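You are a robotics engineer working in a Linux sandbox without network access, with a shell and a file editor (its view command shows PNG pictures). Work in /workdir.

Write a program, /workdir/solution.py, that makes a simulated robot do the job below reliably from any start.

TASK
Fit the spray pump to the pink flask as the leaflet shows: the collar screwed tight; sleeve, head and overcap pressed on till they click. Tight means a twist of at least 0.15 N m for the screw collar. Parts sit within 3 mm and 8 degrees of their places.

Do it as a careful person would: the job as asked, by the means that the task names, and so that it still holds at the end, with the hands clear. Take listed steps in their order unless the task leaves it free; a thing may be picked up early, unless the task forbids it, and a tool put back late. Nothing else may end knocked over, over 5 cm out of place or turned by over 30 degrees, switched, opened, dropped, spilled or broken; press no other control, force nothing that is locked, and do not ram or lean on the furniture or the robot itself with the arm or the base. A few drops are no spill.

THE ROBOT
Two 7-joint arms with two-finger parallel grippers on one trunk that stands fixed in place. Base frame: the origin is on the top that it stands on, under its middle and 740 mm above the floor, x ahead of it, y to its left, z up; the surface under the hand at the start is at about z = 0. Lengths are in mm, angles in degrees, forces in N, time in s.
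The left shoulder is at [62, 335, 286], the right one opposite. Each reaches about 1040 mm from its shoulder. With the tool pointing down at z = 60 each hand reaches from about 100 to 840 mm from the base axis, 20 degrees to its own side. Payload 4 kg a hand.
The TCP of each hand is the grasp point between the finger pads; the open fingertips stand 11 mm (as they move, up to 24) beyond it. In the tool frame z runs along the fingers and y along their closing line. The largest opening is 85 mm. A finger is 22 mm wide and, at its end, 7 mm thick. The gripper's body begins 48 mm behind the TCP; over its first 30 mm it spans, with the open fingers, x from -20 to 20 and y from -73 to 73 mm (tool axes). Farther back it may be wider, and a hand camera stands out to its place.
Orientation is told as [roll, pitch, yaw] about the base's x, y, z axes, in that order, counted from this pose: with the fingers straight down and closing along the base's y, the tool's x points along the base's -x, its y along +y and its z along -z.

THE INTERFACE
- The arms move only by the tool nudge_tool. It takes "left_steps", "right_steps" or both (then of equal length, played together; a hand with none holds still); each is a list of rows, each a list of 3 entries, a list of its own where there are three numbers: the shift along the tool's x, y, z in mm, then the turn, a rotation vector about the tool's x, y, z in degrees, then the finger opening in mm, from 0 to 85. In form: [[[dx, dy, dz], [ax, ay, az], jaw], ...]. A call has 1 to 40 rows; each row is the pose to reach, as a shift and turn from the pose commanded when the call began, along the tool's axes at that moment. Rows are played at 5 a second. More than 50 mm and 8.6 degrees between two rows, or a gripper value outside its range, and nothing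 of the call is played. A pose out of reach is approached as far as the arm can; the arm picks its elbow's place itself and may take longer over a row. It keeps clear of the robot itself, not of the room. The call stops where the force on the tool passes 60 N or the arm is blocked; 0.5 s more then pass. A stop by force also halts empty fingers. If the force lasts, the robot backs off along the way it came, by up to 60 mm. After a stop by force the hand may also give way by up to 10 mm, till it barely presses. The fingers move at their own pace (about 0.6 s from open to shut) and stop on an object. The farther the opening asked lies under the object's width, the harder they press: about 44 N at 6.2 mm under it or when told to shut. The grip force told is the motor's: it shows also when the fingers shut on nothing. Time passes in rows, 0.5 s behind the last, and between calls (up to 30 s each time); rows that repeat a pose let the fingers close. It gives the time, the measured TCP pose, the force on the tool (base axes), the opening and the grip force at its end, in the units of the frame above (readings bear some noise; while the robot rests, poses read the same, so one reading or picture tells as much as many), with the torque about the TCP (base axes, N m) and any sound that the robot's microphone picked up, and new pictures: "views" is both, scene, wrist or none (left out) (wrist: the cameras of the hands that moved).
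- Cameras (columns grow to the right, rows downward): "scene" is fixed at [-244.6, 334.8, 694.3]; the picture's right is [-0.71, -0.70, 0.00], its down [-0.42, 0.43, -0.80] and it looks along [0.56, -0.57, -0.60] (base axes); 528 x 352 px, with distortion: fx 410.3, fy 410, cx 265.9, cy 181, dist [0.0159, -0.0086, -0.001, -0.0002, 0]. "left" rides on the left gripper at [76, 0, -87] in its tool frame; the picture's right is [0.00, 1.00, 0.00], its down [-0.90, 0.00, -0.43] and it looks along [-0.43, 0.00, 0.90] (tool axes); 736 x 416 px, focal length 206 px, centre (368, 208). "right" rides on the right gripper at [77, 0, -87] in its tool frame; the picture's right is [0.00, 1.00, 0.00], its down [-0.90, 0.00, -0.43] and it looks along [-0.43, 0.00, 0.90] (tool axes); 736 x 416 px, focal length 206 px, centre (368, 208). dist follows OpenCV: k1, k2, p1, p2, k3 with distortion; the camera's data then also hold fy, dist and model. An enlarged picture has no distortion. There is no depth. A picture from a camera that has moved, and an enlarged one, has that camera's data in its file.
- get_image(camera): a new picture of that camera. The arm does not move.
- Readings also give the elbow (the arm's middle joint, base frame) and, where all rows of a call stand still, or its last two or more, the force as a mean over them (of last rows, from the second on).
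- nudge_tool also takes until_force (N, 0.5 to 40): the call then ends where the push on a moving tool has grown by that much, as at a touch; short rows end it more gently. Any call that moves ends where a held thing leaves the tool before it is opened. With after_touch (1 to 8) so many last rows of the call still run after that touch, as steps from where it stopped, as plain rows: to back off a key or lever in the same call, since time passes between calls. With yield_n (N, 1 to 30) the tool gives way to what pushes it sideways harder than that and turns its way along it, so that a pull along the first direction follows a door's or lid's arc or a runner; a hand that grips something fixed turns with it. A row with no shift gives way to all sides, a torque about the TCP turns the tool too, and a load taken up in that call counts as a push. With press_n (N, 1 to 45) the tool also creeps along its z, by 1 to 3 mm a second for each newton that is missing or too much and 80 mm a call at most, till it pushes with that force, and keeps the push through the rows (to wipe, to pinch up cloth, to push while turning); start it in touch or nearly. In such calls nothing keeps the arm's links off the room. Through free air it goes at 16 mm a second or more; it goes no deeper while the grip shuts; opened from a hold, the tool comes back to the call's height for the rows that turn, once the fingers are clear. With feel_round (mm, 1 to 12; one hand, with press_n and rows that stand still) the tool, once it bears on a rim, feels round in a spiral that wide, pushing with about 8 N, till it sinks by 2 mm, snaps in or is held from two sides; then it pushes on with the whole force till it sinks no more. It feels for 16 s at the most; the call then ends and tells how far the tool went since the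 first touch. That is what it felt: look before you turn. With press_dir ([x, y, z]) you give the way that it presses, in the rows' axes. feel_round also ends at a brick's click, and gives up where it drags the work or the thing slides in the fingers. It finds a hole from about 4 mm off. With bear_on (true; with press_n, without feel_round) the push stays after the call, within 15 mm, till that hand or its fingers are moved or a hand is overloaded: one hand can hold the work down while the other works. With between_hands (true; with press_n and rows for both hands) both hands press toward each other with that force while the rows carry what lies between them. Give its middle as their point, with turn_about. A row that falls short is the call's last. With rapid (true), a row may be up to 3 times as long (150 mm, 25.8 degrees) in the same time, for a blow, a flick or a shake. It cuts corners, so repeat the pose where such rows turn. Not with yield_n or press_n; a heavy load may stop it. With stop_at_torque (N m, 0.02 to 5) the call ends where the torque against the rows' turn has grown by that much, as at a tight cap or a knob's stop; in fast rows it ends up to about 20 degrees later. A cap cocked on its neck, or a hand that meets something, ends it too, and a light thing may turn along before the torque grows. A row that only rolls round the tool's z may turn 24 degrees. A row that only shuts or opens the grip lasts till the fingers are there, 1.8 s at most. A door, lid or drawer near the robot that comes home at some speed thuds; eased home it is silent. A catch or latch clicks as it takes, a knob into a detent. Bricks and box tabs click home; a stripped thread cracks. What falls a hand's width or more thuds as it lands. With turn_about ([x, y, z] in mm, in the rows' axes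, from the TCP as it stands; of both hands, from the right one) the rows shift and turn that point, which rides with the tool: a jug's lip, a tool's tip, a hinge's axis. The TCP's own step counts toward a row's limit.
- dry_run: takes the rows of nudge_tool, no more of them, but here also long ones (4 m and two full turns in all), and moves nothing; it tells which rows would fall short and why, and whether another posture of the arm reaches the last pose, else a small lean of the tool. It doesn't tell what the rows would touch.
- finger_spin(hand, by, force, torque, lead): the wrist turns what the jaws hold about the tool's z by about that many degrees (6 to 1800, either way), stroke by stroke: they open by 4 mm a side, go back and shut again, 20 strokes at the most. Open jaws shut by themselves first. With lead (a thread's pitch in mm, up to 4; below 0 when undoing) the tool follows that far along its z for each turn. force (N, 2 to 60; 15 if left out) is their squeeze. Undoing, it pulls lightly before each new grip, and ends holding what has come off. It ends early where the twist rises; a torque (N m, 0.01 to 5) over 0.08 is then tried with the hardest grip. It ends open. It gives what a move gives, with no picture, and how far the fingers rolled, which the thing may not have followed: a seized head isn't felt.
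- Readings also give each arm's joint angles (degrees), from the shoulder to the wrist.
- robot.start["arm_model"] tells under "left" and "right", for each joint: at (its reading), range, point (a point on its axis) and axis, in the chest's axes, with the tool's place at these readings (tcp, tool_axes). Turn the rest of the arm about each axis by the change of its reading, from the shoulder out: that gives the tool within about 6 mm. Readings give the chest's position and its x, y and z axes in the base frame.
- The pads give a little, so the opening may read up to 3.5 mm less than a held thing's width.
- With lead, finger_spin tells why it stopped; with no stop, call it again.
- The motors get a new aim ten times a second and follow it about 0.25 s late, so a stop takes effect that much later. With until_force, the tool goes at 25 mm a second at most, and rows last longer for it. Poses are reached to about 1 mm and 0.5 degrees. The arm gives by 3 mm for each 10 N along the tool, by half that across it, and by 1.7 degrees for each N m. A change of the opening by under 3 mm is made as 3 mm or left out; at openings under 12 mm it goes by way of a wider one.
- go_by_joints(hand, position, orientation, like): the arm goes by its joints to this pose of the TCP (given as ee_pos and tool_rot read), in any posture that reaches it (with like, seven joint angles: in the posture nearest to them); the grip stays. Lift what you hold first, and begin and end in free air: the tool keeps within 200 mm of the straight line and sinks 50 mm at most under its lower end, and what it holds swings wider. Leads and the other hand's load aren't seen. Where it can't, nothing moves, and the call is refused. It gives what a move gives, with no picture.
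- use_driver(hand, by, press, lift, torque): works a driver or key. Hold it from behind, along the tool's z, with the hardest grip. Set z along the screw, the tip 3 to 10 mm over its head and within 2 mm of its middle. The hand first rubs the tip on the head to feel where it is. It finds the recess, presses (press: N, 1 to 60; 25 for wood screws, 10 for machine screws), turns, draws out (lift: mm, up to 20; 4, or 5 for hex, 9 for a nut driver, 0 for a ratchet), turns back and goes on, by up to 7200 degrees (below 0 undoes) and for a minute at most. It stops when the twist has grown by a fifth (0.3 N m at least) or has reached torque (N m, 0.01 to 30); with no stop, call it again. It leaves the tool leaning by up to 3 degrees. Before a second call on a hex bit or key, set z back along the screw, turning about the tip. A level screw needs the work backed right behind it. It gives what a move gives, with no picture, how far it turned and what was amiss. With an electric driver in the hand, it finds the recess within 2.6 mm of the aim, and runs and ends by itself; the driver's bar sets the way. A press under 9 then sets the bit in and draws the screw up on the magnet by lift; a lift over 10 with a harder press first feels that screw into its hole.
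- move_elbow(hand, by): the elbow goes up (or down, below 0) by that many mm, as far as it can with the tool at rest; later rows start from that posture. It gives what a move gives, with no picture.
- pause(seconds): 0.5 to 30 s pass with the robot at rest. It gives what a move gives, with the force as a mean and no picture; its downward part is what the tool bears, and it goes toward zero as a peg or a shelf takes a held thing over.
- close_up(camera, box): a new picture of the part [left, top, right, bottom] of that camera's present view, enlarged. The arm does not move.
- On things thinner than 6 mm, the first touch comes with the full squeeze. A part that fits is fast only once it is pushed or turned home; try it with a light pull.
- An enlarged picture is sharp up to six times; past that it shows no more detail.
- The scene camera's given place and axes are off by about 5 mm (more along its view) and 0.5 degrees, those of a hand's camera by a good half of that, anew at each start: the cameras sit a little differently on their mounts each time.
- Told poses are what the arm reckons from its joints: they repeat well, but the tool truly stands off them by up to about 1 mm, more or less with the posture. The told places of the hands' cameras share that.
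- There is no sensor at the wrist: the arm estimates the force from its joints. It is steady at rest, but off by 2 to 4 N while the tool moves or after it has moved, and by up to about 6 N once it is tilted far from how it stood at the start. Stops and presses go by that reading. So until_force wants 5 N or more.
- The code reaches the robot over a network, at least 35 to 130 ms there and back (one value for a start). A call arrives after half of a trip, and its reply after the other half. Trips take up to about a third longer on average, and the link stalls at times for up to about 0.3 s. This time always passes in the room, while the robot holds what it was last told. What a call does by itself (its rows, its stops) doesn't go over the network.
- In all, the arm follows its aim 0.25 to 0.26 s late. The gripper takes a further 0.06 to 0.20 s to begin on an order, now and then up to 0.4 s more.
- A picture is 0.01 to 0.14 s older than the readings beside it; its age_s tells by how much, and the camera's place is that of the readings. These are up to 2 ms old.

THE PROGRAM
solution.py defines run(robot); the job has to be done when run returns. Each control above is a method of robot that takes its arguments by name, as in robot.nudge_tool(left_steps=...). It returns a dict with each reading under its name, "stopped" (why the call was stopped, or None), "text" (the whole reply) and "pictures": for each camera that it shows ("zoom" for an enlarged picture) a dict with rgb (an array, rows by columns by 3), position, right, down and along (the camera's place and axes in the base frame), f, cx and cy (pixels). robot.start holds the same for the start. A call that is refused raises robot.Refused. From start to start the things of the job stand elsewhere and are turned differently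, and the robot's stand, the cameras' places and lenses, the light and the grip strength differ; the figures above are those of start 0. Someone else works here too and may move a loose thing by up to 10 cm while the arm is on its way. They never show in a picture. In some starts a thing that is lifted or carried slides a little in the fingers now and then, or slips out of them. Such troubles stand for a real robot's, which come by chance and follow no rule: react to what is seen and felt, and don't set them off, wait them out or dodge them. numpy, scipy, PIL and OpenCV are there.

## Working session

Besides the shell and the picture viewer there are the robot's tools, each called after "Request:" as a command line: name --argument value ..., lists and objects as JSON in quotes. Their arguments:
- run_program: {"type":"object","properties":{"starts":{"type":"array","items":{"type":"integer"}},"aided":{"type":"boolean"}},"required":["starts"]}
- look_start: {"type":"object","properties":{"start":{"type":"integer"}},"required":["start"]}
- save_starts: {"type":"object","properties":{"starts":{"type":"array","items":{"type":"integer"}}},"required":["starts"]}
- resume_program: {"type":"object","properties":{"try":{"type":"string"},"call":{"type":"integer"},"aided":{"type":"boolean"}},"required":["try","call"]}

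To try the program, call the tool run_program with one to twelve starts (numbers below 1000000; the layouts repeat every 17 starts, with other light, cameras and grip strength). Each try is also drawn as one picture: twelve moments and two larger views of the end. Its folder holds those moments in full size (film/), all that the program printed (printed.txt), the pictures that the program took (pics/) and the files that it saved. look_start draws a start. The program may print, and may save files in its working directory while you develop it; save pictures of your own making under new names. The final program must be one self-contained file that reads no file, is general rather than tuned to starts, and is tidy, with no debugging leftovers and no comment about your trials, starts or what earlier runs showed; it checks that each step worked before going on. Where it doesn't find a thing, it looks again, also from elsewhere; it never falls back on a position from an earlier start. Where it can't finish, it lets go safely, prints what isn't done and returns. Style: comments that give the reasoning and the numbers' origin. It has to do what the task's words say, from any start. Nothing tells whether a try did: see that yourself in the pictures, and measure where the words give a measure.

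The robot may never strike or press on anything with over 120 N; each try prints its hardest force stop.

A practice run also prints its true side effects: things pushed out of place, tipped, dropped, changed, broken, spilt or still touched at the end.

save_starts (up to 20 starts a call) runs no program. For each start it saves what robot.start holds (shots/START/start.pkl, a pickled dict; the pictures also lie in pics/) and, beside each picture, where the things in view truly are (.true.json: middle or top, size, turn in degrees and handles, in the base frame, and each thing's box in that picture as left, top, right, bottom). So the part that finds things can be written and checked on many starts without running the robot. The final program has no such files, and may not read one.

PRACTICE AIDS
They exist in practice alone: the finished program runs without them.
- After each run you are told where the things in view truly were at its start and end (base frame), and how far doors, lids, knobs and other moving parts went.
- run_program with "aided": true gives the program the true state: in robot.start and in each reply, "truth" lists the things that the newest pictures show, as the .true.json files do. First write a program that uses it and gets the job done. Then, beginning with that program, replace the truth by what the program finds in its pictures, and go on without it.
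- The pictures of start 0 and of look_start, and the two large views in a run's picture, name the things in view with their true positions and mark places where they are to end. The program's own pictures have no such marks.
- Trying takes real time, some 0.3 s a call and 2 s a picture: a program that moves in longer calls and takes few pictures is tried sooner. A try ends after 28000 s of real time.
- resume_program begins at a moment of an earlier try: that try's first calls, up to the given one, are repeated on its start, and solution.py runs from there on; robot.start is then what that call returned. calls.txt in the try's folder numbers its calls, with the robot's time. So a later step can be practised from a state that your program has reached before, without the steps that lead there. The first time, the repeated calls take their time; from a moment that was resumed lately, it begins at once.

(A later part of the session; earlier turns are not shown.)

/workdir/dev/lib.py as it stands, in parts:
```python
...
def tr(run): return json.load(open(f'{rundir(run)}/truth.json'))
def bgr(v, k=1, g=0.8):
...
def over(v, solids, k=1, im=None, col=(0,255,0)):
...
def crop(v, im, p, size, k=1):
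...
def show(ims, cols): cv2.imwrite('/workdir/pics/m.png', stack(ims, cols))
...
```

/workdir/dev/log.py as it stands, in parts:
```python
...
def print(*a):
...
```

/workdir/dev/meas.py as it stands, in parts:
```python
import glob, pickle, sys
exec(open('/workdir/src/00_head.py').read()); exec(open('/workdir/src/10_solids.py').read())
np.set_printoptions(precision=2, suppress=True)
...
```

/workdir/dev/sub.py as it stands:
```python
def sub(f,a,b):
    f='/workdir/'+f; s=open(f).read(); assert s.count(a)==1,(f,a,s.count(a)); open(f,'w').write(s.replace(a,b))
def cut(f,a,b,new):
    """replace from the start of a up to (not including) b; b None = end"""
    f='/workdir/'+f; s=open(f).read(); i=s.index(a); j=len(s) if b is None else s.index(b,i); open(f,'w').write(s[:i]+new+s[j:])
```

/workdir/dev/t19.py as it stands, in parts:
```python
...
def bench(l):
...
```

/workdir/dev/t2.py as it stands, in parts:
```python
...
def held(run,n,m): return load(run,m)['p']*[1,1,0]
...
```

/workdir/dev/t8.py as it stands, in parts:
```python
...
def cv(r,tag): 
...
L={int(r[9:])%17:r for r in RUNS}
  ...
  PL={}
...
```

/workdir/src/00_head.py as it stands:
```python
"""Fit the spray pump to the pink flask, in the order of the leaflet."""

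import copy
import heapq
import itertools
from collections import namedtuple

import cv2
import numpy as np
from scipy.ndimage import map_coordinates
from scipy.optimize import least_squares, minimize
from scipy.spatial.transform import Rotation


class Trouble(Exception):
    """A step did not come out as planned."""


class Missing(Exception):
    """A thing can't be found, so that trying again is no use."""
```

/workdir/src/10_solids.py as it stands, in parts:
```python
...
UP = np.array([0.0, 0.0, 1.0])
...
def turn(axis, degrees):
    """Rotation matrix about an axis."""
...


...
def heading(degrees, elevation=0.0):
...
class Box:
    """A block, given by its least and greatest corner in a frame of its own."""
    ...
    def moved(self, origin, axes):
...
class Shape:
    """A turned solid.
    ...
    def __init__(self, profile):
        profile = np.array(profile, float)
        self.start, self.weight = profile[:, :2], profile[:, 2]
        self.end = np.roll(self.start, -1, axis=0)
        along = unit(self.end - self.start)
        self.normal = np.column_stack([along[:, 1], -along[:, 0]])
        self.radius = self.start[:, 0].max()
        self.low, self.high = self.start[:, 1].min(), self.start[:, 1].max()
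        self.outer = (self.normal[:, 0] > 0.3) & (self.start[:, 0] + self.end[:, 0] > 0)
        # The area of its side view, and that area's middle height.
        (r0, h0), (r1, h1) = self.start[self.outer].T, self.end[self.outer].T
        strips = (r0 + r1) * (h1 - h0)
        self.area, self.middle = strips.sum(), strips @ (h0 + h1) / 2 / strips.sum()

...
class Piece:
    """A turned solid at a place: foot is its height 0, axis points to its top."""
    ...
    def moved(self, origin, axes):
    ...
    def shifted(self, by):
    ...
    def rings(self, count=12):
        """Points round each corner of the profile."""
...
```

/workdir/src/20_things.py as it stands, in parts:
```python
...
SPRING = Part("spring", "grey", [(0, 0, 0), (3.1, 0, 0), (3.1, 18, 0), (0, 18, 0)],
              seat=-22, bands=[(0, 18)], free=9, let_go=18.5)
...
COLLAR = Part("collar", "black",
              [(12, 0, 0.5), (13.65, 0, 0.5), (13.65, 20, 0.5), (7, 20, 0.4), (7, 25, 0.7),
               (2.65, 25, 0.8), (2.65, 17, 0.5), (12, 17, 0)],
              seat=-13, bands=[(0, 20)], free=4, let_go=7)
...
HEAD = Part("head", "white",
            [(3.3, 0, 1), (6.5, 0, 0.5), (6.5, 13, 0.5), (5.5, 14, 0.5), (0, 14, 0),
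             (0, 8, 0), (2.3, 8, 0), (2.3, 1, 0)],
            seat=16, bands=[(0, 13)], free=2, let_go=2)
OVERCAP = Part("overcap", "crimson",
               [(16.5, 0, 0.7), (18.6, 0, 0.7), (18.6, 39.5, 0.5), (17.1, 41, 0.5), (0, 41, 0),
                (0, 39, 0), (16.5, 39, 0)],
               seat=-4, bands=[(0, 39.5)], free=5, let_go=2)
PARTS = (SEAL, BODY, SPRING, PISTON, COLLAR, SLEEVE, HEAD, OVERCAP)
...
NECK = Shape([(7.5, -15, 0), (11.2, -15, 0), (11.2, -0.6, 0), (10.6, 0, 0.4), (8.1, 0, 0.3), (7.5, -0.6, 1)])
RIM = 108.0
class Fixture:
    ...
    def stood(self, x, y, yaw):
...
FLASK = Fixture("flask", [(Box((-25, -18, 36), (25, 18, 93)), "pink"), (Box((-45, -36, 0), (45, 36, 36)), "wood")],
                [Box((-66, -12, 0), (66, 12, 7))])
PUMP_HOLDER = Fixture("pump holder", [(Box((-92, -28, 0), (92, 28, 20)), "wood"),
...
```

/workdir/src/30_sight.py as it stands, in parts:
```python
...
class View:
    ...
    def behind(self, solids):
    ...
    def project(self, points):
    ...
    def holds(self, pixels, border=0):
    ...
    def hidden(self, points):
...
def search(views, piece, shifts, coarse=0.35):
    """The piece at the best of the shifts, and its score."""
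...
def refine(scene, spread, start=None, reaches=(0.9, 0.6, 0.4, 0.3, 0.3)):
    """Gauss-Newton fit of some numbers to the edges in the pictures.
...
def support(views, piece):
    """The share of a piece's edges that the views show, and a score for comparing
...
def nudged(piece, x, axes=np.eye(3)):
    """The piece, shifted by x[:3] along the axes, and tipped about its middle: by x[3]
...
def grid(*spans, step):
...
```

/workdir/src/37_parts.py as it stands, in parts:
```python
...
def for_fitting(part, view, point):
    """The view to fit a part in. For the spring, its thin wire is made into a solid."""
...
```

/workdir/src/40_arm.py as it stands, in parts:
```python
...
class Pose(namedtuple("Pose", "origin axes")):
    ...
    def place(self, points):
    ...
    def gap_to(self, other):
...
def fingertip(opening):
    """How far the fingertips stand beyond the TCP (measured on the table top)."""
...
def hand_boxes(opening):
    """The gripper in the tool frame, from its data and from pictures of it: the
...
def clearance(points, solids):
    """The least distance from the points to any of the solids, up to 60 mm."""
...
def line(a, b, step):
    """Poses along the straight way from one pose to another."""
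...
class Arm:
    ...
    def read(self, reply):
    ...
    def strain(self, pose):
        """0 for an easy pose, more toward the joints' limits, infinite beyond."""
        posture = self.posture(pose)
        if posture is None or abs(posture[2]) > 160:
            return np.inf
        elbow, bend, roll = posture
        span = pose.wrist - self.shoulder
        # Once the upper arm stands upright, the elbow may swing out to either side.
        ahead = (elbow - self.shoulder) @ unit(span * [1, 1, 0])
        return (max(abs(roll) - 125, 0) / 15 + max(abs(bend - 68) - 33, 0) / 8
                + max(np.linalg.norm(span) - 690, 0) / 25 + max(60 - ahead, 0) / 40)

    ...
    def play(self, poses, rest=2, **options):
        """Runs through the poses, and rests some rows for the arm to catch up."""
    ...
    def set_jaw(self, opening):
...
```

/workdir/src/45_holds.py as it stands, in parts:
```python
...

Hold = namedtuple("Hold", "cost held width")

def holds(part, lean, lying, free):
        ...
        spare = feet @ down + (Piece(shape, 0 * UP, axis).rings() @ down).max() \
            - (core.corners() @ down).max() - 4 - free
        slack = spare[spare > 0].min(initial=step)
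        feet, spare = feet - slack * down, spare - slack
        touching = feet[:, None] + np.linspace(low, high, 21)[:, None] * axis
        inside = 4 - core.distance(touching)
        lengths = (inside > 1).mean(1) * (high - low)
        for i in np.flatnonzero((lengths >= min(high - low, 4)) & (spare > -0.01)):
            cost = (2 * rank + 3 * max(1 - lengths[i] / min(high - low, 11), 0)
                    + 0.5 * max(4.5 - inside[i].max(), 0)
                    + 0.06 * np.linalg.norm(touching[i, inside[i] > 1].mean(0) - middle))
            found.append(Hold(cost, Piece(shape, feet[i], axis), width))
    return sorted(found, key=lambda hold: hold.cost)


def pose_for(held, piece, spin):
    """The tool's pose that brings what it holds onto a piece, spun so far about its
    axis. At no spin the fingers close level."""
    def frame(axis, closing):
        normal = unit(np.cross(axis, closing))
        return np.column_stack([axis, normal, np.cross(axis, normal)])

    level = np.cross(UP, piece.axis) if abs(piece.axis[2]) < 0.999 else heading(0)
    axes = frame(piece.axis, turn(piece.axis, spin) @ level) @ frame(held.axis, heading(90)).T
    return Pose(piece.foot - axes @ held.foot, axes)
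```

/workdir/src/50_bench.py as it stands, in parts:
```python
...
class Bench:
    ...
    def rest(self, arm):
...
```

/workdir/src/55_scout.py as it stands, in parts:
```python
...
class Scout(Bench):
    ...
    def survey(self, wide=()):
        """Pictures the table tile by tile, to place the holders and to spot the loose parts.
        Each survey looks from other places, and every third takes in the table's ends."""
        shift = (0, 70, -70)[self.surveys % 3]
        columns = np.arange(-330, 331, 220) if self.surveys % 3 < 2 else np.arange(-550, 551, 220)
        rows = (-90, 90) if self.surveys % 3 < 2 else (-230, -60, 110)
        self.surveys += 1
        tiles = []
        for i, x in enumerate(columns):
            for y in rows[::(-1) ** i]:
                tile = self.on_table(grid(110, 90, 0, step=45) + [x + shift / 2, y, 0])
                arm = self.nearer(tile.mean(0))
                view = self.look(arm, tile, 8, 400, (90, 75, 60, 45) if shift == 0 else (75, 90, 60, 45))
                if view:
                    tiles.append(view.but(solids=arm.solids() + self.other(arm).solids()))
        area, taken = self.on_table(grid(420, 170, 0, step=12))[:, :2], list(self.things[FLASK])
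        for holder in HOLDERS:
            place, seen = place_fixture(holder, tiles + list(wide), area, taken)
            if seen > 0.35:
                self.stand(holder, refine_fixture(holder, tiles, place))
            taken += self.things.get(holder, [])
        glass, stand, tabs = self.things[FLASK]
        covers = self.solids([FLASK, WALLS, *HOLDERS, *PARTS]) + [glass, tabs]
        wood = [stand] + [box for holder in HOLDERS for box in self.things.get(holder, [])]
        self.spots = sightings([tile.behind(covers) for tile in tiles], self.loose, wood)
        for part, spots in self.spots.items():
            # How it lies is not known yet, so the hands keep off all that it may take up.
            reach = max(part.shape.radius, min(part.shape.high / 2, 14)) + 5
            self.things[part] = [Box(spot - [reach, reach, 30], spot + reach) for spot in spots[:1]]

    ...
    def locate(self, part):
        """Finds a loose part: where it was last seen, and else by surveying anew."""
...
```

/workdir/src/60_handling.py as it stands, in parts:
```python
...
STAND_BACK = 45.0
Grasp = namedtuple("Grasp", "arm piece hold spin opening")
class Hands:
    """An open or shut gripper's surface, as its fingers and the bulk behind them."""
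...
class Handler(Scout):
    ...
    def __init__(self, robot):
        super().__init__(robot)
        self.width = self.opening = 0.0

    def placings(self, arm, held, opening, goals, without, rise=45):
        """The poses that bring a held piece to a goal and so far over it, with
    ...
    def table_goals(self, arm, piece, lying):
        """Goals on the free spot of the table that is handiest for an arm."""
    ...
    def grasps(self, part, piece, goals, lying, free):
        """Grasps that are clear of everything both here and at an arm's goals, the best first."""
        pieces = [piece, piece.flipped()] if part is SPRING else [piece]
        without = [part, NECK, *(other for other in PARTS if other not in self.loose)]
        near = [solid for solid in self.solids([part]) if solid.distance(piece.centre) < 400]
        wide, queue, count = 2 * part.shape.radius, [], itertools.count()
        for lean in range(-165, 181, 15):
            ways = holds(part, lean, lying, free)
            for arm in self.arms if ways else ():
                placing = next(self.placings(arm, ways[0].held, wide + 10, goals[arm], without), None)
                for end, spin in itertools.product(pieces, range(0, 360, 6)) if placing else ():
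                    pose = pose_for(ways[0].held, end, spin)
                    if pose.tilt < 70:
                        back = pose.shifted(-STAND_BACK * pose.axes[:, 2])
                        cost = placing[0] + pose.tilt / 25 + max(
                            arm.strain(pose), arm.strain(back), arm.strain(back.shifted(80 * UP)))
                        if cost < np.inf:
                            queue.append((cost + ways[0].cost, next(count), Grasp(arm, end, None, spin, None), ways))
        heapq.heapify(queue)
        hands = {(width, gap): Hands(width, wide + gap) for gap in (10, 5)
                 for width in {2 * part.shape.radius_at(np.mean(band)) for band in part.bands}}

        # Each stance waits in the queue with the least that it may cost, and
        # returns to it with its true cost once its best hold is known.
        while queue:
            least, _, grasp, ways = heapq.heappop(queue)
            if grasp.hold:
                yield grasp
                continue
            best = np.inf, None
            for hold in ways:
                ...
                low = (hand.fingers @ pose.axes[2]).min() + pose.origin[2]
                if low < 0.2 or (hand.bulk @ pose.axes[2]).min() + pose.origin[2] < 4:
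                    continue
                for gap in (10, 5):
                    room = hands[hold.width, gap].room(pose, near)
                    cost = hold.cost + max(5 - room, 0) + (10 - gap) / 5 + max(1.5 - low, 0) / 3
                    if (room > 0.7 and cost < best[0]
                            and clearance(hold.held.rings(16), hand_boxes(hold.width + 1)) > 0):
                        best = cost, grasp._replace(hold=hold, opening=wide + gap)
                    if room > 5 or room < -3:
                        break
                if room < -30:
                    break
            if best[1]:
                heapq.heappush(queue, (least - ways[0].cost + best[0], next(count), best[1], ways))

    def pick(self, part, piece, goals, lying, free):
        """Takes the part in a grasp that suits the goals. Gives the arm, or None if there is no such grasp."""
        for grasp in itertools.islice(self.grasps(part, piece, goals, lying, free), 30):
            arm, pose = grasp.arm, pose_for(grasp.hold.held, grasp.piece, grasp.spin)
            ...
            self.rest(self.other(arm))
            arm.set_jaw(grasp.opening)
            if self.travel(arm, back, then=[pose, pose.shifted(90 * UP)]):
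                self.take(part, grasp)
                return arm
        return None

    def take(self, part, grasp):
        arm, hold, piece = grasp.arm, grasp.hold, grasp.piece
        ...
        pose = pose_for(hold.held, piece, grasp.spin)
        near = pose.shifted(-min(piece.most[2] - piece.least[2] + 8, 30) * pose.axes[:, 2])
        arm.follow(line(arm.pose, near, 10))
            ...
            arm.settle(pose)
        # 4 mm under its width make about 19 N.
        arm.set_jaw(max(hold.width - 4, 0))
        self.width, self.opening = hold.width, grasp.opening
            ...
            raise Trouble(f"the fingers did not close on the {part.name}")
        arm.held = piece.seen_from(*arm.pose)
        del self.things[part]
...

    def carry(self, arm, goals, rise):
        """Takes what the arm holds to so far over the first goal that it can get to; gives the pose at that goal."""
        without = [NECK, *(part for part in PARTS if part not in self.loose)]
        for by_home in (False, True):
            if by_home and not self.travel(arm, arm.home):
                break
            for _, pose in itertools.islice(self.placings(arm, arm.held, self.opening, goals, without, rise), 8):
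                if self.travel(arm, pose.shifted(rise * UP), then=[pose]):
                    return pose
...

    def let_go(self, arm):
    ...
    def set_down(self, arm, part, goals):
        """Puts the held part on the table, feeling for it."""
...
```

```bash
cd /workdir/dev; cat > t20.py <<'E'
from t19 import *
for l,p in ((3,SPRING),(11,HEAD),(12,COLLAR),(14,OVERCAP)):
    b,P=bench(l)
    for q in PARTS[:PARTS.index(p)]: b.loose.remove(q); b.things[q]=[Piece(q.shape,b.rim+q.seat*UP)]
    pc=P[p]; print(l,p.name,pc.foot,pc.axis,'rim',b.rim,'near',[(getattr(k,'name','neck'),round(clearance(pc.rings(),v),1)) for k,v in b.things.items() if k is not p and clearance(pc.rings(),v)<40])
    g=[(Piece(p.shape,b.rim+(p.seat+p.let_go)*UP),s) for s in range(0,360,15)]
    without=[p,NECK,*(o for o in PARTS if o not in b.loose)]
    for lean in (-120,-105,-90,-75,-60,-45,-30,30,45,60,75,90,105):
        w=holds(p,lean,False,p.free); o=[]
        for a in b.arms if w else ():
            pl=list(b.placings(a,w[0].held,2*p.shape.radius+10,g,without)); o.append((len(pl),round(pl[0][0],1) if pl else None))
            ps=[(round(a.strain(pose_for(w[0].held,pc,s)),1),round(pose_for(w[0].held,pc,s).tilt)) for s in (0,180)]; o.append([q for q in ps if q[1]<70])
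        print('  ',lean,len(w),w and round(w[0].cost,1),o)
E
python3 t20.py
```

```text
3 spring [381.49 276.99   3.1 ] [-0.83 -0.55  0.  ] rim [350.  50. 108.] near [('pump holder', np.float64(8.2))]
   -120 0 [] []
   -105 16 2.5 [(0, None), [(np.float64(0.5), 15)], (0, None), [(inf, 15)]]
   -90 155 1.2 [(0, None), [(inf, 0)], (0, None), [(0.0, 0)]]
   -75 94 1.3 [(5, np.float64(2.6)), [(inf, 15)], (2, np.float64(2.6)), [(0.0, 15)]]
   -60 64 1.3 [(8, np.float64(2.1)), [(inf, 30)], (5, np.float64(2.1)), [(np.float64(1.6), 30)]]
   -45 54 1.2 [(19, np.float64(1.6)), [(inf, 45)], (18, np.float64(1.6)), [(np.float64(2.0), 45)]]
   -30 64 1.2 [(21, np.float64(0.9)), [(np.float64(1.2), 60)], (20, np.float64(0.9)), [(inf, 60)]]
   30 64 1.2 [(16, 0.5), [(0.0, 60)], (16, 0.5), [(0.0, 60)]]
   45 54 1.2 [(14, np.float64(2.1)), [(inf, 45)], (14, np.float64(1.6)), [(np.float64(0.5), 45)]]
   60 64 1.3 [(6, np.float64(2.8)), [(inf, 30)], (3, np.float64(2.3)), [(np.float64(1.6), 30)]]
   75 94 1.3 [(2, np.float64(3.5)), [(inf, 15)], (0, None), [(np.float64(0.8), 15)]]
   90 155 1.2 [(0, None), [(inf, 0)], (0, None), [(np.float64(1.7), 0)]]
   105 16 2.5 [(0, None), [(np.float64(2.7), 15)], (0, None), [(inf, 15)]]
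11 head [320.    -8.98   6.5 ] [ 1. -0. -0.] rim [300.  50. 108.] near [('flask', np.float64(7.5))]
   -120 14 2.4 [(0, None), [(np.float64(0.9), 30)], (0, None), [(np.float64(0.9), 30)]]
   -105 48 2.0 [(0, None), [(np.float64(2.1), 15)], (0, None), [(inf, 15)]]
   -90 207 0.6 [(3, np.float64(2.9)), [(np.float64(0.8), 0)], (2, np.float64(2.9)), [(np.float64(1.1), 0)]]
   -75 146 0.6 [(3, np.float64(2.6)), [(np.float64(1.5), 15)], (2, np.float64(2.6)), [(np.float64(1.6), 15)]]
   -60 106 0.6 [(6, np.float64(2.1)), [(np.float64(1.9), 30)], (5, np.float64(2.1)), [(np.float64(2.0), 30)]]
   -45 94 0.6 [(17, np.float64(1.6)), [(np.float64(2.1), 45)], (12, np.float64(1.6)), [(np.float64(2.2), 45)]]
   -30 105 0.6 [(21, np.float64(0.9)), [(np.float64(2.4), 60)], (21, np.float64(0.9)), [(np.float64(2.3), 60)]]
   30 105 0.6 [(16, 0.5), [(np.float64(0.4), 60)], (17, 0.5), [(np.float64(0.1), 60)]]
   45 94 0.6 [(11, np.float64(2.2)), [(0.0, 45)], (12, np.float64(1.7)), [(0.0, 45)]]
   60 106 0.6 [(4, np.float64(3.0)), [(0.0, 30)], (3, np.float64(2.7)), [(0.0, 30)]]
   75 146 0.6 [(1, np.float64(4.0)), [(0.0, 15)], (0, None), [(0.0, 15)]]
   90 207 0.6 [(1, np.float64(3.5)), [(np.float64(0.6), 0)], (1, np.float64(3.5)), [(np.float64(0.8), 0)]]
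   105 48 2.0 [(0, None), [(np.float64(2.1), 15)], (0, None), [(inf, 15)]]
12 collar [ 349.05 -250.67   13.65] [-0.96 -0.27  0.  ] rim [350.  50. 108.] near [('closure holder', np.float64(10.7))]
   -120 30 1.1 [(0, None), [(0.0, 30)], (0, None), [(0.0, 30)]]
   -105 60 0.7 [(0, None), [(0.0, 15)], (0, None), [(np.float64(0.1), 15)]]
   -90 103 0.1 [(2, np.float64(2.9)), [(0.0, 0)], (0, None), [(inf, 0)]]
   -75 85 0.2 [(5, np.float64(2.6)), [(0.0, 15)], (3, np.float64(2.6)), [(inf, 15)]]
   -60 74 0.2 [(8, np.float64(2.1)), [(0.0, 30)], (6, np.float64(2.1)), [(inf, 30)]]
   -45 71 0.1 [(19, np.float64(1.6)), [(0.0, 45)], (18, np.float64(1.6)), [(inf, 45)]]
   -30 76 0.0 [(21, np.float64(0.9)), [(np.float64(0.3), 60)], (20, np.float64(0.9)), [(inf, 60)]]
   30 76 0.0 [(16, 0.5), [(0.0, 60)], (16, 0.5), [(inf, 60)]]
   45 71 0.1 [(14, np.float64(2.2)), [(0.0, 45)], (14, np.float64(1.6)), [(inf, 45)]]
   60 74 0.2 [(6, np.float64(2.9)), [(0.0, 30)], (4, np.float64(2.3)), [(inf, 30)]]
   75 85 0.2 [(2, np.float64(3.5)), [(0.0, 15)], (0, None), [(inf, 15)]]
   90 103 0.1 [(0, None), [(0.0, 0)], (0, None), [(inf, 0)]]
   105 60 0.7 [(0, None), [(0.0, 15)], (0, None), [(inf, 15)]]
14 overcap [ 359.83 -110.81   18.61] [-0.97 -0.25 -0.  ] rim [350.  50. 108.] near [('closure holder', np.float64(18.9))]
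   -120 113 0.1 [(0, None), [(0.0, 30)], (0, None), [(0.0, 30)]]
   -105 131 0.0 [(0, None), [(0.0, 15)], (0, None), [(0.0, 15)]]
   -90 149 0.0 [(1, np.float64(3.4)), [(0.0, 0)], (3, np.float64(2.9)), [(np.float64(1.7), 0)]]
   -75 145 0.0 [(4, np.float64(2.6)), [(0.0, 15)], (3, np.float64(2.6)), [(inf, 15)]]
   -60 146 0.0 [(7, np.float64(2.1)), [(np.float64(0.1), 30)], (6, np.float64(2.1)), [(inf, 30)]]
   -45 148 0.0 [(18, np.float64(1.6)), [(np.float64(1.2), 45)], (18, np.float64(1.6)), [(inf, 45)]]
   -30 145 0.0 [(21, np.float64(0.9)), [(np.float64(1.9), 60)], (22, np.float64(0.9)), [(inf, 60)]]
   30 145 0.0 [(16, 0.5), [(0.0, 60)], (18, 0.5), [(inf, 60)]]
   45 148 0.0 [(14, np.float64(2.0)), [(0.0, 45)], (16, np.float64(1.5)), [(inf, 45)]]
   60 146 0.0 [(5, np.float64(2.8)), [(0.0, 30)], (5, np.float64(2.2)), [(inf, 30)]]
   75 145 0.0 [(2, np.float64(3.5)), [(0.0, 15)], (0, None), [(inf, 15)]]
   90 149 0.0 [(0, None), [(0.0, 0)], (0, None), [(np.float64(3.9), 0)]]
   105 131 0.0 [(0, None), [(np.float64(0.1), 15)], (0, None), [(inf, 15)]]
```

```bash
cd /workdir/dev; cat > e1.py <<'E'
from sub import *
f='src/45_holds.py'
sub(f,'Hold = namedtuple("Hold", "cost held width")','''# held is the piece in the tool frame; the pads touch it at width, and must open past span.
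Hold = namedtuple("Hold", "cost held width span")''')
sub(f,'''            cost = (2 * rank + 3 * max(1 - lengths[i] / min(high - low, 11), 0)
''','''            cost = (0.8 * (lean != 0) + 2 * rank + 3 * max(1 - lengths[i] / min(high - low, 11), 0)
''')
sub(f,'found.append(Hold(cost, Piece(shape, feet[i], axis), width))','found.append(Hold(cost, Piece(shape, feet[i], axis), width, 2 * shape.radius))')
sub(f,'''def pose_for(held''','''def end_holds(part, sign):
    """A squat part that lies close along a block can still be taken by its ends."""
    shape, axis = part.shape, heading(90 * sign)
    return [Hold(2 + 0.1 * abs(x), Piece(shape, [x, 0, fingertip(shape.high) - shape.radius + 2]
                                         - shape.high / 2 * axis, axis), shape.high, shape.high)
            for x in (0, -3, 3)]


def pose_for(held''')
sub(f,'''    axis. At no spin the fingers close level."""''','''    axis. At no spin the fingers close level, and point down if they hold it by its ends."""''')
sub(f,'''    axes = frame(piece.axis, turn(piece.axis, spin) @ level) @ frame(held.axis, heading(90)).T
''','''    across = heading(90) if abs(held.axis[1]) < 0.7 else np.cross(-UP, held.axis)
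    axes = frame(piece.axis, turn(piece.axis, spin) @ level) @ frame(held.axis, across).T
''')
f='src/10_solids.py'
sub(f,'''        self.outer = (self''','''        self.squat = 2.5 * self.radius > self.high - self.low
        self.outer = (self''')
f='src/60_handling.py'
cut(f,'''        wide, queue, count =''','''        # Each stance waits''','''        families = [holds(part, lean, lying, free) for lean in range(-165, 181, 15)]
        if lying and part.shape.squat:
            families += [end_holds(part, sign) for sign in (1, -1)]
        queue, count = [], itertools.count()
        for ways, arm in itertools.product(filter(None, families), self.arms):
            placing = next(self.placings(arm, ways[0].held, ways[0].span + 10, goals[arm], without), None)
            for end, spin in itertools.product(pieces, range(0, 360, 6)) if placing else ():
                pose = pose_for(ways[0].held, end, spin)
                if pose.tilt < 70:
                    back = pose.shifted(-STAND_BACK * pose.axes[:, 2])
                    cost = placing[0] + pose.tilt / 25 + max(
                        arm.strain(pose), arm.strain(back), arm.strain(back.shifted(80 * UP)))
                    if cost < np.inf:
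                        queue.append((cost + ways[0].cost, next(count), Grasp(arm, end, None, spin, None), ways))
        heapq.heapify(queue)
        hands = {(width, gap): Hands(width, span + gap) for gap in (10, 5)
                 for width, span in {hold[2:] for ways in families for hold in ways}}

''')
sub(f,'opening=wide + gap)','opening=hold.span + gap)')
E
python3 e1.py; time python3 t19.py
```

```text
0 | sleeve Fl a30 t30 c0.8 x-1.9 room26.1 low5.1 1s
1 | seal Fr a0 t0 c0.1 x0.0 room15.0 low4.5 1s | pump body Fr a-15 t15 c0.9 x8.5 room9.4 low91.4 1s | spring Fr a0 t0 c1.0 x0.0 room20.8 low9.0 1s | piston Fr a0 t0 c0.0 x0.0 room9.8 low30.0 1s | collar Lr a150 t30 c0.8 x1.8 room17.0 low8.0 2s | sleeve Fl a0 t0 c0.0 x0.0 room7.7 low8.3 4s | head Fl a0 t0 c0.4 x0.0 room10.3 low2.0 3s | overcap Fl a0 t0 c0.0 x0.0 room14.3 low26.1 1s
2 | head Fl a0 t4 c2.5 x7.0 room5.1 low18.8 18s | overcap Fl a-90 t0 c0.8 x8.2 room22.4 low11.6 1s
3 | spring Lr a-90 t0 c4.4 x-14.6 room4.8 low1.0 9s
4
5 | collar Fr a0 t28 c0.0 x0.0 room5.8 low2.8 4s | head Fl a15 t15 c1.4 x-5.5 room27.9 low2.2 1s
6 | overcap Fr a-15 t15 c0.8 x3.7 room35.1 low26.3 1s
7 | pump body Fr a45 t45 c0.9 x-23.5 room7.0 low89.0 1s | piston Fr a15 t15 c0.9 x-2.7 room10.1 low30.2 1s | collar Fl a15 t15 c0.8 x-0.7 room26.9 low5.7 1s
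8 | pump body Fr a15 t15 c0.9 x-8.5 room9.4 low91.4 1s | head Fl a0 t0 c0.4 x0.0 room5.0 low2.0 5s
9 | collar Fr a-15 t15 c0.8 x0.7 room43.4 low5.7 1s
10 | pump body Fl a-15 t15 c0.9 x8.5 room9.4 low91.4 1s | head Fl a0 t0 c2.6 x-9.3 room5.1 low2.0 14s | overcap Fr a-15 t15 c0.8 x3.7 room41.1 low26.3 1s
11 | seal Fr a15 t15 c1.1 x-4.9 room21.1 low4.7 1s | pump body Fr a15 t15 c0.9 x-8.5 room9.4 low91.4 1s | sleeve Fl a0 t0 c0.0 x0.0 room5.0 low8.3 4s | head NONE 15s
12 | collar Fl a-90 t0 c0.9 x3.6 room13.6 low6.7 1s | overcap Fl a-90 t0 c0.8 x8.2 room19.2 low11.6 1s
13 | pump body Fr a15 t15 c0.9 x-8.5 room9.4 low91.4 1s | overcap Fl a-15 t15 c0.8 x3.7 room33.5 low26.3 1s
14 | pump body Fl a-15 t15 c0.9 x8.5 room9.4 low91.4 1s | spring Fl a-15 t15 c2.0 x5.3 room5.9 low9.2 1s | overcap Fl a-75 t15 c0.8 x0.3 room30.2 low10.1 1s
15 | pump body Fl a-15 t15 c0.9 x8.5 room9.4 low91.4 1s
16 | spring Fr a15 t15 c2.0 x-5.3 room16.9 low9.2 1s | sleeve Fl a-15 t15 c0.8 x1.1 room7.2 low8.8 1s
real	2m26.874s
user	4m46.728s
sys	0m0.276s
```

```bash
cd /workdir/dev; python3 - <<'E'
from sub import *
sub('src/40_arm.py','''        return (max(abs(roll) - 125, 0) / 15 + max(abs(bend - 68) - 33, 0) / 8
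''','''        return (max(abs(roll) - 125, 0) / 15 + max(28 - bend, bend - 101, 0) / 10
''')
E
cat > t20.py <<'E'
from t19 import *
l,p=11,HEAD
b,P=bench(l)
for q in PARTS[:PARTS.index(p)]: b.loose.remove(q); b.things[q]=[Piece(q.shape,b.rim+q.seat*UP)]
pc=P[p]; print(b.places[FLASK],pc.foot,pc.axis)
for s in (1,-1):
  for h in end_holds(p,s):
    for spin in (0,12,-12,24,-24):
        pose=pose_for(h.held,pc,spin); H=Hands(h.width,h.span+10)
        print(s,h.held.foot,spin,round(pose.tilt),[round(a.strain(pose),1) for a in b.arms],[round(clearance(pose.place(x),[y]),1) for x in (H.fingers,H.bulk) for y in b.things[FLASK]],round(pose.place(H.fingers)[:,2].min(),1),round(clearance(h.held.rings(16),hand_boxes(h.width+1)),1))
E
python3 t20.py; cat ../shots/11/pics/000_scene.true.json 2>/dev/null | head -c 1500; ls ../shots/11/pics
```

```text
[300.  50. -90.] [320.    -8.98   6.5 ] [ 1. -0. -0.]
1 [-0.   -7.   19.94] 0 0 [np.float64(1.1), 0.0] [np.float64(13.9), np.float64(2.0), np.float64(-3.5), np.float64(13.4), np.float64(9.3), np.float64(38.3)] 2.0 0.5
1 [-0.   -7.   19.94] 12 12 [np.float64(1.9), inf] [np.float64(21.5), np.float64(3.1), np.float64(-3.2), np.float64(24.3), np.float64(14.0), np.float64(36.9)] 0.7 0.5
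1 [-0.   -7.   19.94] -12 12 [inf, 0.0] [np.float64(7.1), np.float64(-2.9), np.float64(-2.9), np.float64(-3.7), np.float64(5.5), np.float64(34.5)] 0.7 0.5
1 [-0.   -7.   19.94] 24 24 [np.float64(2.2), np.float64(2.5)] [np.float64(29.7), np.float64(3.6), np.float64(-3.4), np.float64(35.1), np.float64(20.5), np.float64(35.5)] -0.5 0.5
1 [-0.   -7.   19.94] -24 24 [np.float64(0.9), 0.0] [np.float64(6.0), np.float64(-7.2), np.float64(-3.3), np.float64(-16.1), np.float64(0.3), np.float64(29.3)] -0.5 0.5
1 [-3.   -7.   19.94] 0 0 [np.float64(1.1), 0.0] [np.float64(10.9), np.float64(-0.1), np.float64(-3.5), np.float64(10.9), np.float64(9.3), np.float64(38.3)] 2.0 0.5
1 [-3.   -7.   19.94] 12 12 [np.float64(1.9), inf] [np.float64(18.6), np.float64(0.2), np.float64(-3.5), np.float64(21.4), np.float64(13.1), np.float64(37.1)] 1.3 0.5
1 [-3.   -7.   19.94] -12 12 [inf, 0.0] [np.float64(4.2), np.float64(-5.0), np.float64(-3.4), np.float64(-6.3), np.float64(4.9), np.float64(33.9)] 0.1 0.5
1 [-3.   -7.   19.94] 24 24 [np.float64(2.2), np.float64(2.5)] [np.float64(26.9), np.float64(0.9), np.float64(-3.0), np.float64(32.4), np.float64(19.1), np.float64(35.8)] 0.7 0.5
1 [-3.   -7.   19.94] -24 24 [np.float64(0.9), 0.0] [np.float64(7.1), np.float64(-9.2), np.float64(-3.4), np.float64(-17.2), np.float64(-1.0), np.float64(28.0)] -1.8 0.5
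1 [ 3.   -7.   19.94] 0 0 [np.float64(1.1), 0.0] [np.float64(16.9), np.float64(3.5), np.float64(-3.5), np.float64(13.4), np.float64(9.7), np.float64(38.3)] 2.0 0.5
1 [ 3.   -7.   19.94] 12 12 [np.float64(1.9), inf] [np.float64(24.5), np.float64(6.1), np.float64(-3.1), np.float64(26.5), np.float64(15.5), np.float64(36.8)] 0.1 0.5
1 [ 3.   -7.   19.94] -12 12 [inf, 0.0] [np.float64(10.0), np.float64(-1.0), np.float64(-2.6), np.float64(-1.3), np.float64(6.2), np.float64(35.2)] 1.3 0.5
1 [ 3.   -7.   19.94] 24 24 [np.float64(2.2), np.float64(2.6)] [np.float64(32.4), np.float64(6.4), np.float64(-2.9), np.float64(37.8), np.float64(22.2), np.float64(35.5)] -1.8 0.5
1 [ 3.   -7.   19.94] -24 24 [np.float64(0.9), 0.0] [np.float64(6.3), np.float64(-5.4), np.float64(-3.3), np.float64(-14.0), np.float64(1.5), np.float64(30.5)] 0.7 0.5
-1 [-0.    7.   19.94] 0 0 [0.0, np.float64(1.0)] [np.float64(13.9), np.float64(2.0), np.float64(-3.5), np.float64(13.4), np.float64(9.3), np.float64(38.3)] 2.0 0.5
-1 [-0.    7.   19.94] 12 12 [0.0, inf] [np.float64(21.5), np.float64(3.1), np.float64(-3.2), np.float64(24.3), np.float64(14.0), np.float64(36.9)] 0.7 0.5
-1 [-0.    7.   19.94] -12 12 [inf, np.float64(1.9)] [np.float64(7.1), np.float64(-2.9), np.float64(-2.9), np.float64(-3.7), np.float64(5.5), np.float64(34.5)] 0.7 0.5
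-1 [-0.    7.   19.94] 24 24 [0.0, np.float64(0.8)] [np.float64(29.7), np.float64(3.6), np.float64(-3.4), np.float64(35.1), np.float64(20.5), np.float64(35.5)] -0.5 0.5
-1 [-0.    7.   19.94] -24 24 [np.float64(2.3), np.float64(2.2)] [np.float64(6.0), np.float64(-7.2), np.float64(-3.3), np.float64(-16.1), np.float64(0.3), np.float64(29.3)] -0.5 0.5
-1 [-3.    7.   19.94] 0 0 [0.0, np.float64(1.0)] [np.float64(16.9), np.float64(3.5), np.float64(-3.5), np.float64(13.4), np.float64(9.7), np.float64(38.3)] 2.0 0.5
-1 [-3.    7.   19.94] 12 12 [0.0, inf] [np.float64(24.5), np.float64(6.1), np.float64(-3.1), np.float64(26.5), np.float64(15.5), np.float64(36.8)] 0.1 0.5
-1 [-3.    7.   19.94] -12 12 [inf, np.float64(1.9)] [np.float64(10.0), np.float64(-1.0), np.float64(-2.6), np.float64(-1.3), np.float64(6.2), np.float64(35.2)] 1.3 0.5
-1 [-3.    7.   19.94] 24 24 [0.0, np.float64(0.8)] [np.float64(32.4), np.float64(6.4), np.float64(-2.9), np.float64(37.8), np.float64(22.2), np.float64(35.5)] -1.8 0.5
-1 [-3.    7.   19.94] -24 24 [np.float64(2.2), np.float64(2.2)] [np.float64(6.3), np.float64(-5.4), np.float64(-3.3), np.float64(-14.0), np.float64(1.5), np.float64(30.5)] 0.7 0.5
-1 [ 3.    7.   19.94] 0 0 [0.0, np.float64(1.0)] [np.float64(10.9), np.float64(-0.1), np.float64(-3.5), np.float64(10.9), np.float64(9.3), np.float64(38.3)] 2.0 0.5
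-1 [ 3.    7.   19.94] 12 12 [0.0, inf] [np.float64(18.6), np.float64(0.2), np.float64(-3.5), np.float64(21.4), np.float64(13.1), np.float64(37.1)] 1.3 0.5
-1 [ 3.    7.   19.94] -12 12 [inf, np.float64(1.9)] [np.float64(4.2), np.float64(-5.0), np.float64(-3.4), np.float64(-6.3), np.float64(4.9), np.float64(33.9)] 0.1 0.5
-1 [ 3.    7.   19.94] 24 24 [0.0, np.float64(0.9)] [np.float64(26.9), np.float64(0.9), np.float64(-3.0), np.float64(32.4), np.float64(19.1), np.float64(35.8)] 0.7 0.5
-1 [ 3.    7.   19.94] -24 24 [np.float64(2.4), np.float64(2.2)] [np.float64(7.1), np.float64(-9.2), np.float64(-3.4), np.float64(-17.2), np.float64(-1.0), np.float64(28.0)] -1.8 0.5
{"time_s": 0.0, "things": [{"name": "neck seal", "centre": [337.0, 322.0, 5.0], "size": [22.0, 22.0, 10.0], "yaw": 33.0, "tilt": 0, "foot_top_z": [0.0, 10.0], "box": [216, 307, 229, 319]}, {"name": "pump body", "centre": [218.0, 333.0, 54.0], "size": [21.0, 20.0, 92.0], "yaw": -111.0, "tilt": 1, "foot_top_z": [8.0, 100.0], "box": [282, 296, 295, 313]}, {"name": "pump piston", "centre": [169.0, 204.0, 30.0], "size": [7.0, 7.0, 28.0], "yaw": -111.0, "tilt": 0, "foot_top_z": [16.0, 44.0], "box": [327, 270, 331, 280]}, {"name": "screw collar", "centre": [233.0, 81.0, 13.0], "size": [27.0, 27.0, 25.0], "yaw": 3.0, "tilt": 0, "foot_top_z": [0.0, 25.0], "box": [302, 223, 315, 239]}, {"name": "collar sleeve", "centre": [202.0, -193.0, 11.0], "size": [32.0, 32.0, 22.0], "yaw": -81.0, "tilt": 0, "foot_top_z": [0.0, 23.0], "box": [335, 154, 349, 168]}, {"name": "spray head", "centre": [327.0, -9.0, 6.0], "size": [13.0, 13.0, 14.0], "yaw": -90.0, "tilt": 90, "foot_top_z": [-2.0, 14.0]}, {"name": "spray overcap", "centre": [381.0, -181.0, 21.0], "size": [37.0, 37.0, 41.0], "yaw": 74.0, "tilt": 0, "foot_top_z": [0.0, 41.0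], "box": [268, 140, 282, 160]}, {"name": "square spray flask", "centre": [300.0, 50.0, 58.0], "size": [50.0, 36.0, 100.0], "yaw": -90.0, "tilt": 0, "foot_top_z": [8.0, 108.0], "box": [272, 178, 293, 216]}, {"name": "leaflet", "centre": [559.0, 26.0, 133.0], "size": [420.0, 193.0, 265.0], "yaw": -98.0, "tilt": 0, "foot_top_z": [0.0, 265.0], "box": [64, 65, 254, 265]}, {"na000_left.json
000_left.png
000_left.true.json
000_right.json
000_right.png
000_right.true.json
000_scene.json
000_scene.png
000_scene.true.json
```

```bash
cd /workdir/dev; cat > t21.py <<'E'
from t8 import *
r=L[11]; T=tr(r)['first']; ims=[]
for v in cv(r,'*'):
    if 'head' in v.z['tag']: ims.append(over(v,FLASK.stood(300,50,-90)[1:],1))
ims=ims[:3]
for v in cv(r,'neck'):
    p=np.array([300,-6,3.])
    if v.holds(v.project(p),20) and not v.behind(FLASK.stood(300,50,-90)[:2]).hidden(p[None])[0]: ims.append(bgr(v))
print(len(ims)); show(ims[:4],2)
E
python3 t21.py
```

```text
4
```

View /workdir/pics/m.png

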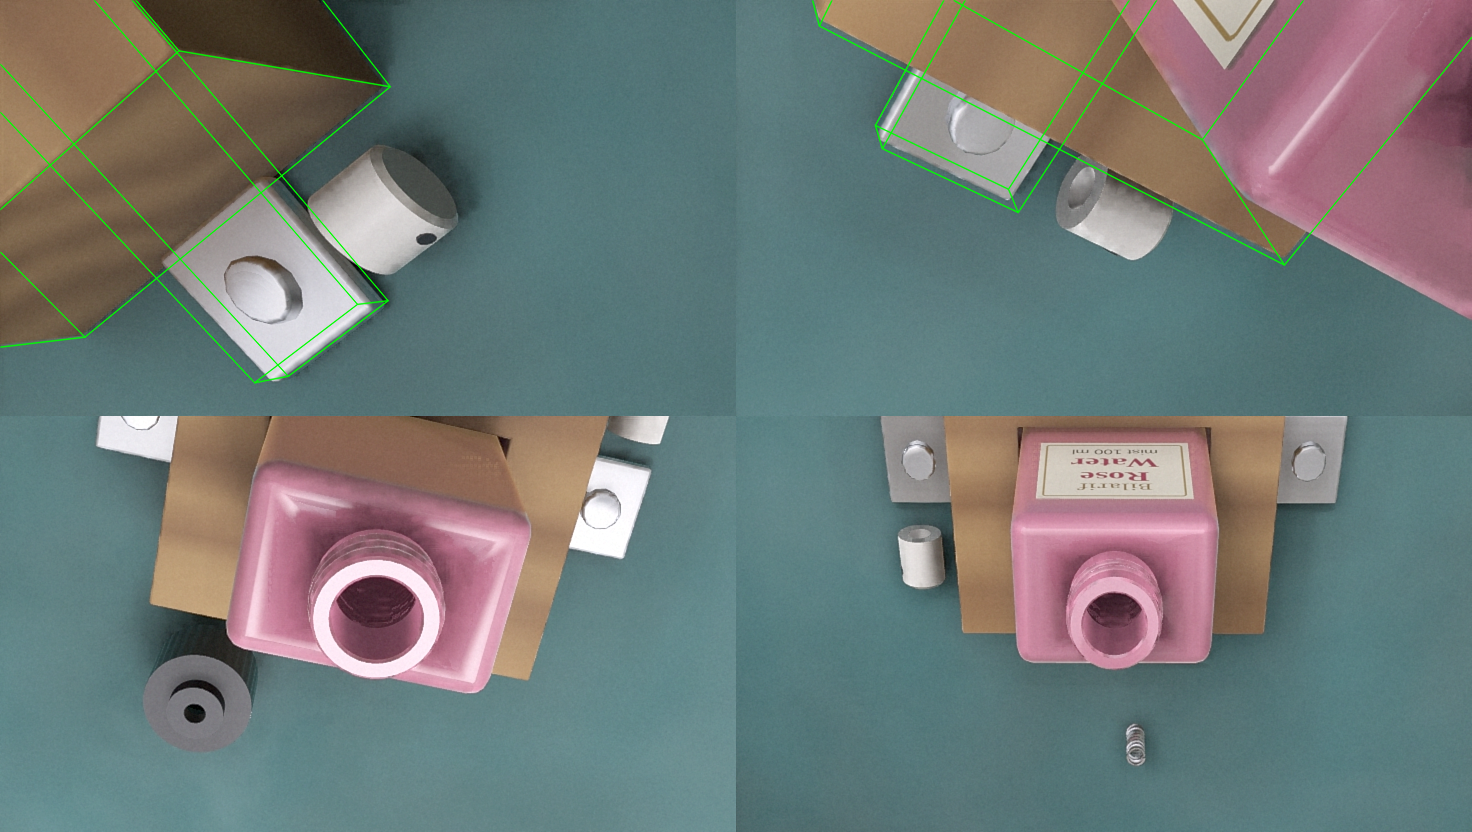

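```bash
cd /workdir/dev; cat > t21.py <<'E'
from t8 import *
r=L[11]; ims=[]
vs=[v for v in cv(r,'*') if 'head' in v.z['tag']]
o=np.array([300,50,0.]); A=turn(UP,-90)
for v in vs[:2]:
  for h in (3,4):
    im=over(v,[Box((45,-11.5,0),(65,11.5,h),o,A)],2); im=over(v,[Piece(Shape([(0,h,0),(4.7,h,1),(4.7,6.5,1),(0,6.5,0)]),o+A@[55,0,0])],2,im,(0,0,255))
    ims.append(crop(v,im,o+A@[55,0,3],(560,480),2))
show(ims,2)
E
python3 t21.py
```

```text
(no output)
```

View /workdir/pics/m.png

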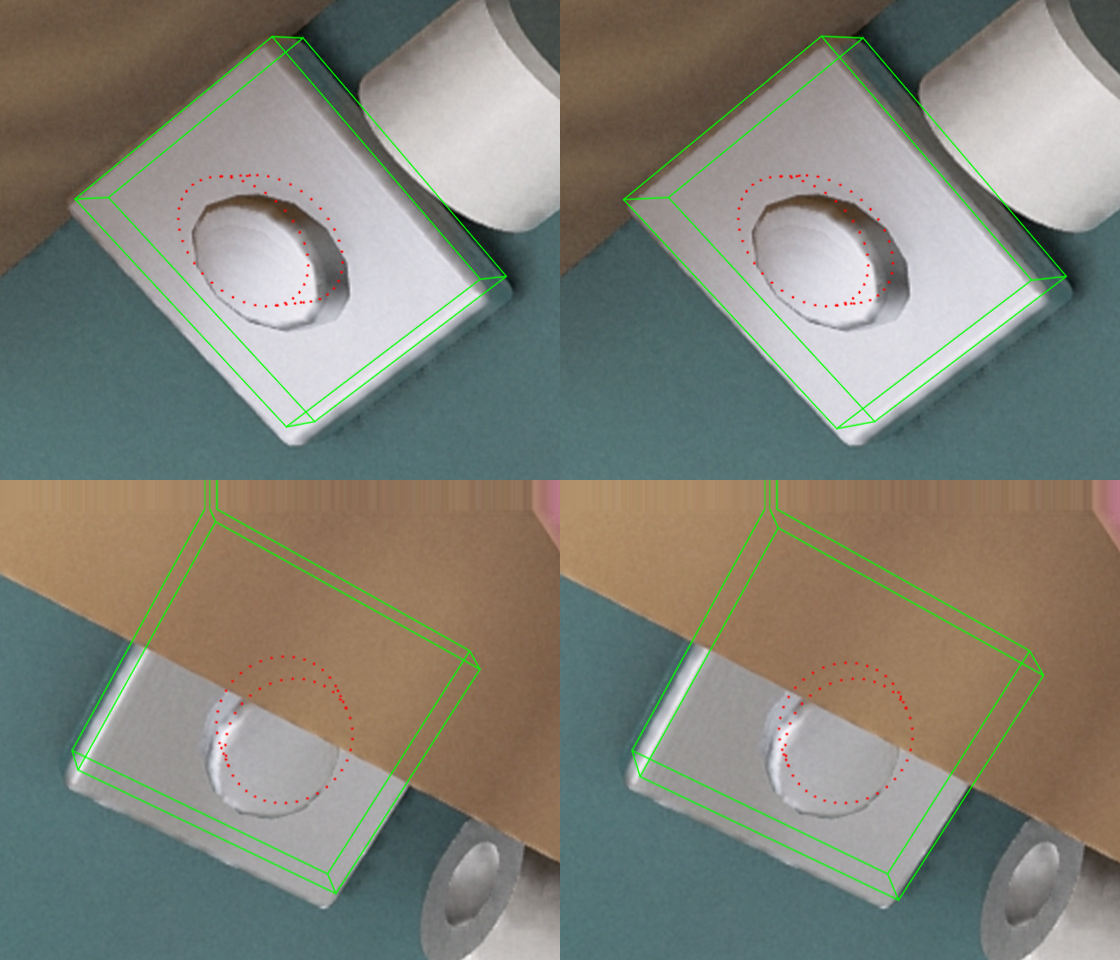

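```bash
cd /workdir/dev; python3 - <<'E'
from sub import *
sub('src/20_things.py','[Box((-66, -12, 0), (66, 12, 7))])','[Box((-67, -11, 0), (67, 11, 3)), Box((-61, -5, 0), (61, 5, 6))])')
sub('src/55_scout.py','glass, stand, tabs = self','glass, stand, *tabs = self')
sub('src/55_scout.py','+ [glass, tabs]','+ [glass, *tabs]')
cut('src/45_holds.py','''    return [Hold(2 + 0.1''','''

def pose_for''','''    # With the fingertips so high over the table, and the part so far off the pads' middle.
    return [Hold(2 + 0.1 * (lift + abs(x)), Piece(shape, [x, 0, fingertip(shape.high) - shape.radius + lift]
                                                  - shape.high / 2 * axis, axis), shape.high, shape.high)
            for lift, x in ((2, 0), (2, -3), (2, 3), (5, 0), (5, -3), (5, 3))]
''')
f='src/60_handling.py'
cut(f,'''    def take(self''','''        near = pose.shifted(-min(''','''    def sharpen(self, arm, part, piece):
        """A piece's place by a look from the posture of the grasp. That shares the
        grasp's errors, and shows whether the part is still there."""
        rings = piece.rings()
        view = self.view(arm, rings[rings[:, 2] > piece.most[2] - 45], 10, [part])
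        views = [for_fitting(part, view, piece.centre)]
        piece, _ = search(views, piece, grid(6, 6, 0, step=0.3))
        yaw = 2 * abs(np.sin(np.radians(piece.tilt))) + 0.02
        piece = nudged(piece, refine(lambda x: [(views[0], nudged(piece, x))], [1, 1, 0.02, yaw, 0.02]))
        if support(views, piece)[0] < 0.33:
            raise Trouble(f"the {part.name} has been moved")
        return piece

    def grip(self, arm, part, width):
        # 4 mm under its width make about 19 N.
        arm.set_jaw(max(width - 4, 0))
        if not width - 2.5 < arm.opening < width + 2:
            raise Trouble(f"the fingers did not close on the {part.name}")

    def take(self, part, grasp):
        arm, hold = grasp.arm, grasp.hold
        piece = self.sharpen(arm, part, grasp.piece)
        pose = pose_for(hold.held, piece, grasp.spin)
''')
cut(f,'''        # 4 mm under its width make about 19 N.
        arm.set_jaw(max(hold.width - 4, 0))''','''        arm.held = piece.seen''','''        self.grip(arm, part, hold.width)
''')
sub(f,'''            arm.set_jaw(grasp.opening)
''','''            arm.set_jaw(grasp.opening)
            self.opening = grasp.opening
''')
sub(f,'''        self.width = self.opening = 0.0
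''','''        # How wide the fingers open to let go.
        self.opening = 0.0

    def fitted(self):
        """The neck and the parts that are on it, as keys of things."""
        return [NECK] + [part for part in PARTS if part not in self.loose]
''')
sub(f,'without = [part, NECK, *(other for other in PARTS if other not in self.loose)]','without = [part] + self.fitted()')
sub(f,'''        without = [NECK, *(part for part in PARTS if part not in self.loose)]
        for by_home''','''        for by_home''')
sub(f,'''            for _, pose in itertools.islice(self.placings(arm, arm.held, self.opening, goals, without, rise), 8):
''','''            options = self.placings(arm, arm.held, self.opening, goals, self.fitted(), rise)
            for _, pose in itertools.islice(options, 8):
''')
s=open('/workdir/'+f).read()
s+='''
    def fetch(self, part, goals):
        """Gets a part into a hand so that it can go to the goals; gives that arm. If it
        lies amiss for that, it is first stood up or laid down in a free place."""
        for _ in range(4):
            piece = self.locate(part)
            arm = self.pick(part, piece, dict.fromkeys(self.arms, goals), False, part.free)
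            if arm:
                return arm
            for lying in (False, True) if part.shape.squat else (True,):
                halfway = {arm: self.table_goals(arm, piece, lying) for arm in self.arms}
                arm = self.pick(part, piece, halfway, lying, 1)
                if arm:
                    self.set_down(arm, part, halfway[arm])
                    break
            else:
                break
        raise Trouble(f"there is no way to take the {part.name}")

    def withdraw(self, part):
        """After a trouble: sets down what a hand still holds, and takes both hands away."""
        for arm in self.arms:
            if arm.held and arm.opening > arm.jaw + 2:
                piece = arm.held.moved(*arm.pose)
                arm.play(line(arm.pose, arm.pose.shifted(max(RIM + 45 - piece.least[2], 0) * UP), 8))
                for lying in (False, True) if part.shape.squat else (True, False):
                    with suppress(Trouble):
                        if arm.held:
                            self.set_down(arm, part, self.table_goals(arm, piece, lying))
            elif arm.pose.gap_to(arm.home)[0] > 10:
                if arm.held:
                    self.spots[part] = [arm.pose.origin * [1, 1, 0] + 10 * UP]
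                self.let_go(arm)
        for arm in self.arms:
            with suppress(Trouble, self.robot.Refused):
                self.rest(arm)
'''
open('/workdir/'+f,'w').write(s)
sub('src/00_head.py','from collections import namedtuple\n','from collections import namedtuple\nfrom contextlib import suppress\n')
E
sed -n 1,400p ../src/60_handling.py | grep -n "def \|width" | head -60
```

```text
16:    def __init__(self, *openings):
22:    def room(self, pose, solids):
33:    def __init__(self, robot):
38:    def fitted(self):
42:    def placings(self, arm, held, opening, goals, without, rise=45):
60:    def table_goals(self, arm, piece, lying):
72:    def grasps(self, part, piece, goals, lying, free):
92:        hands = {(width, gap): Hands(width, span + gap) for gap in (10, 5)
93:                 for width, span in {hold[2:] for ways in families for hold in ways}}
107:                hand = hands[hold.width, 10]
112:                    room = hands[hold.width, gap].room(pose, near)
115:                            and clearance(hold.held.rings(16), hand_boxes(hold.width + 1)) > 0):
124:    def pick(self, part, piece, goals, lying, free):
137:    def sharpen(self, arm, part, piece):
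150:    def grip(self, arm, part, width):
151:        # 4 mm under its width make about 19 N.
152:        arm.set_jaw(max(width - 4, 0))
153:        if not width - 2.5 < arm.opening < width + 2:
156:    def take(self, part, grasp):
169:        self.grip(arm, part, hold.width)
177:    def carry(self, arm, goals, rise):
188:    def let_go(self, arm):
193:    def set_down(self, arm, part, goals):
202:    def fetch(self, part, goals):
220:    def withdraw(self, part):
```

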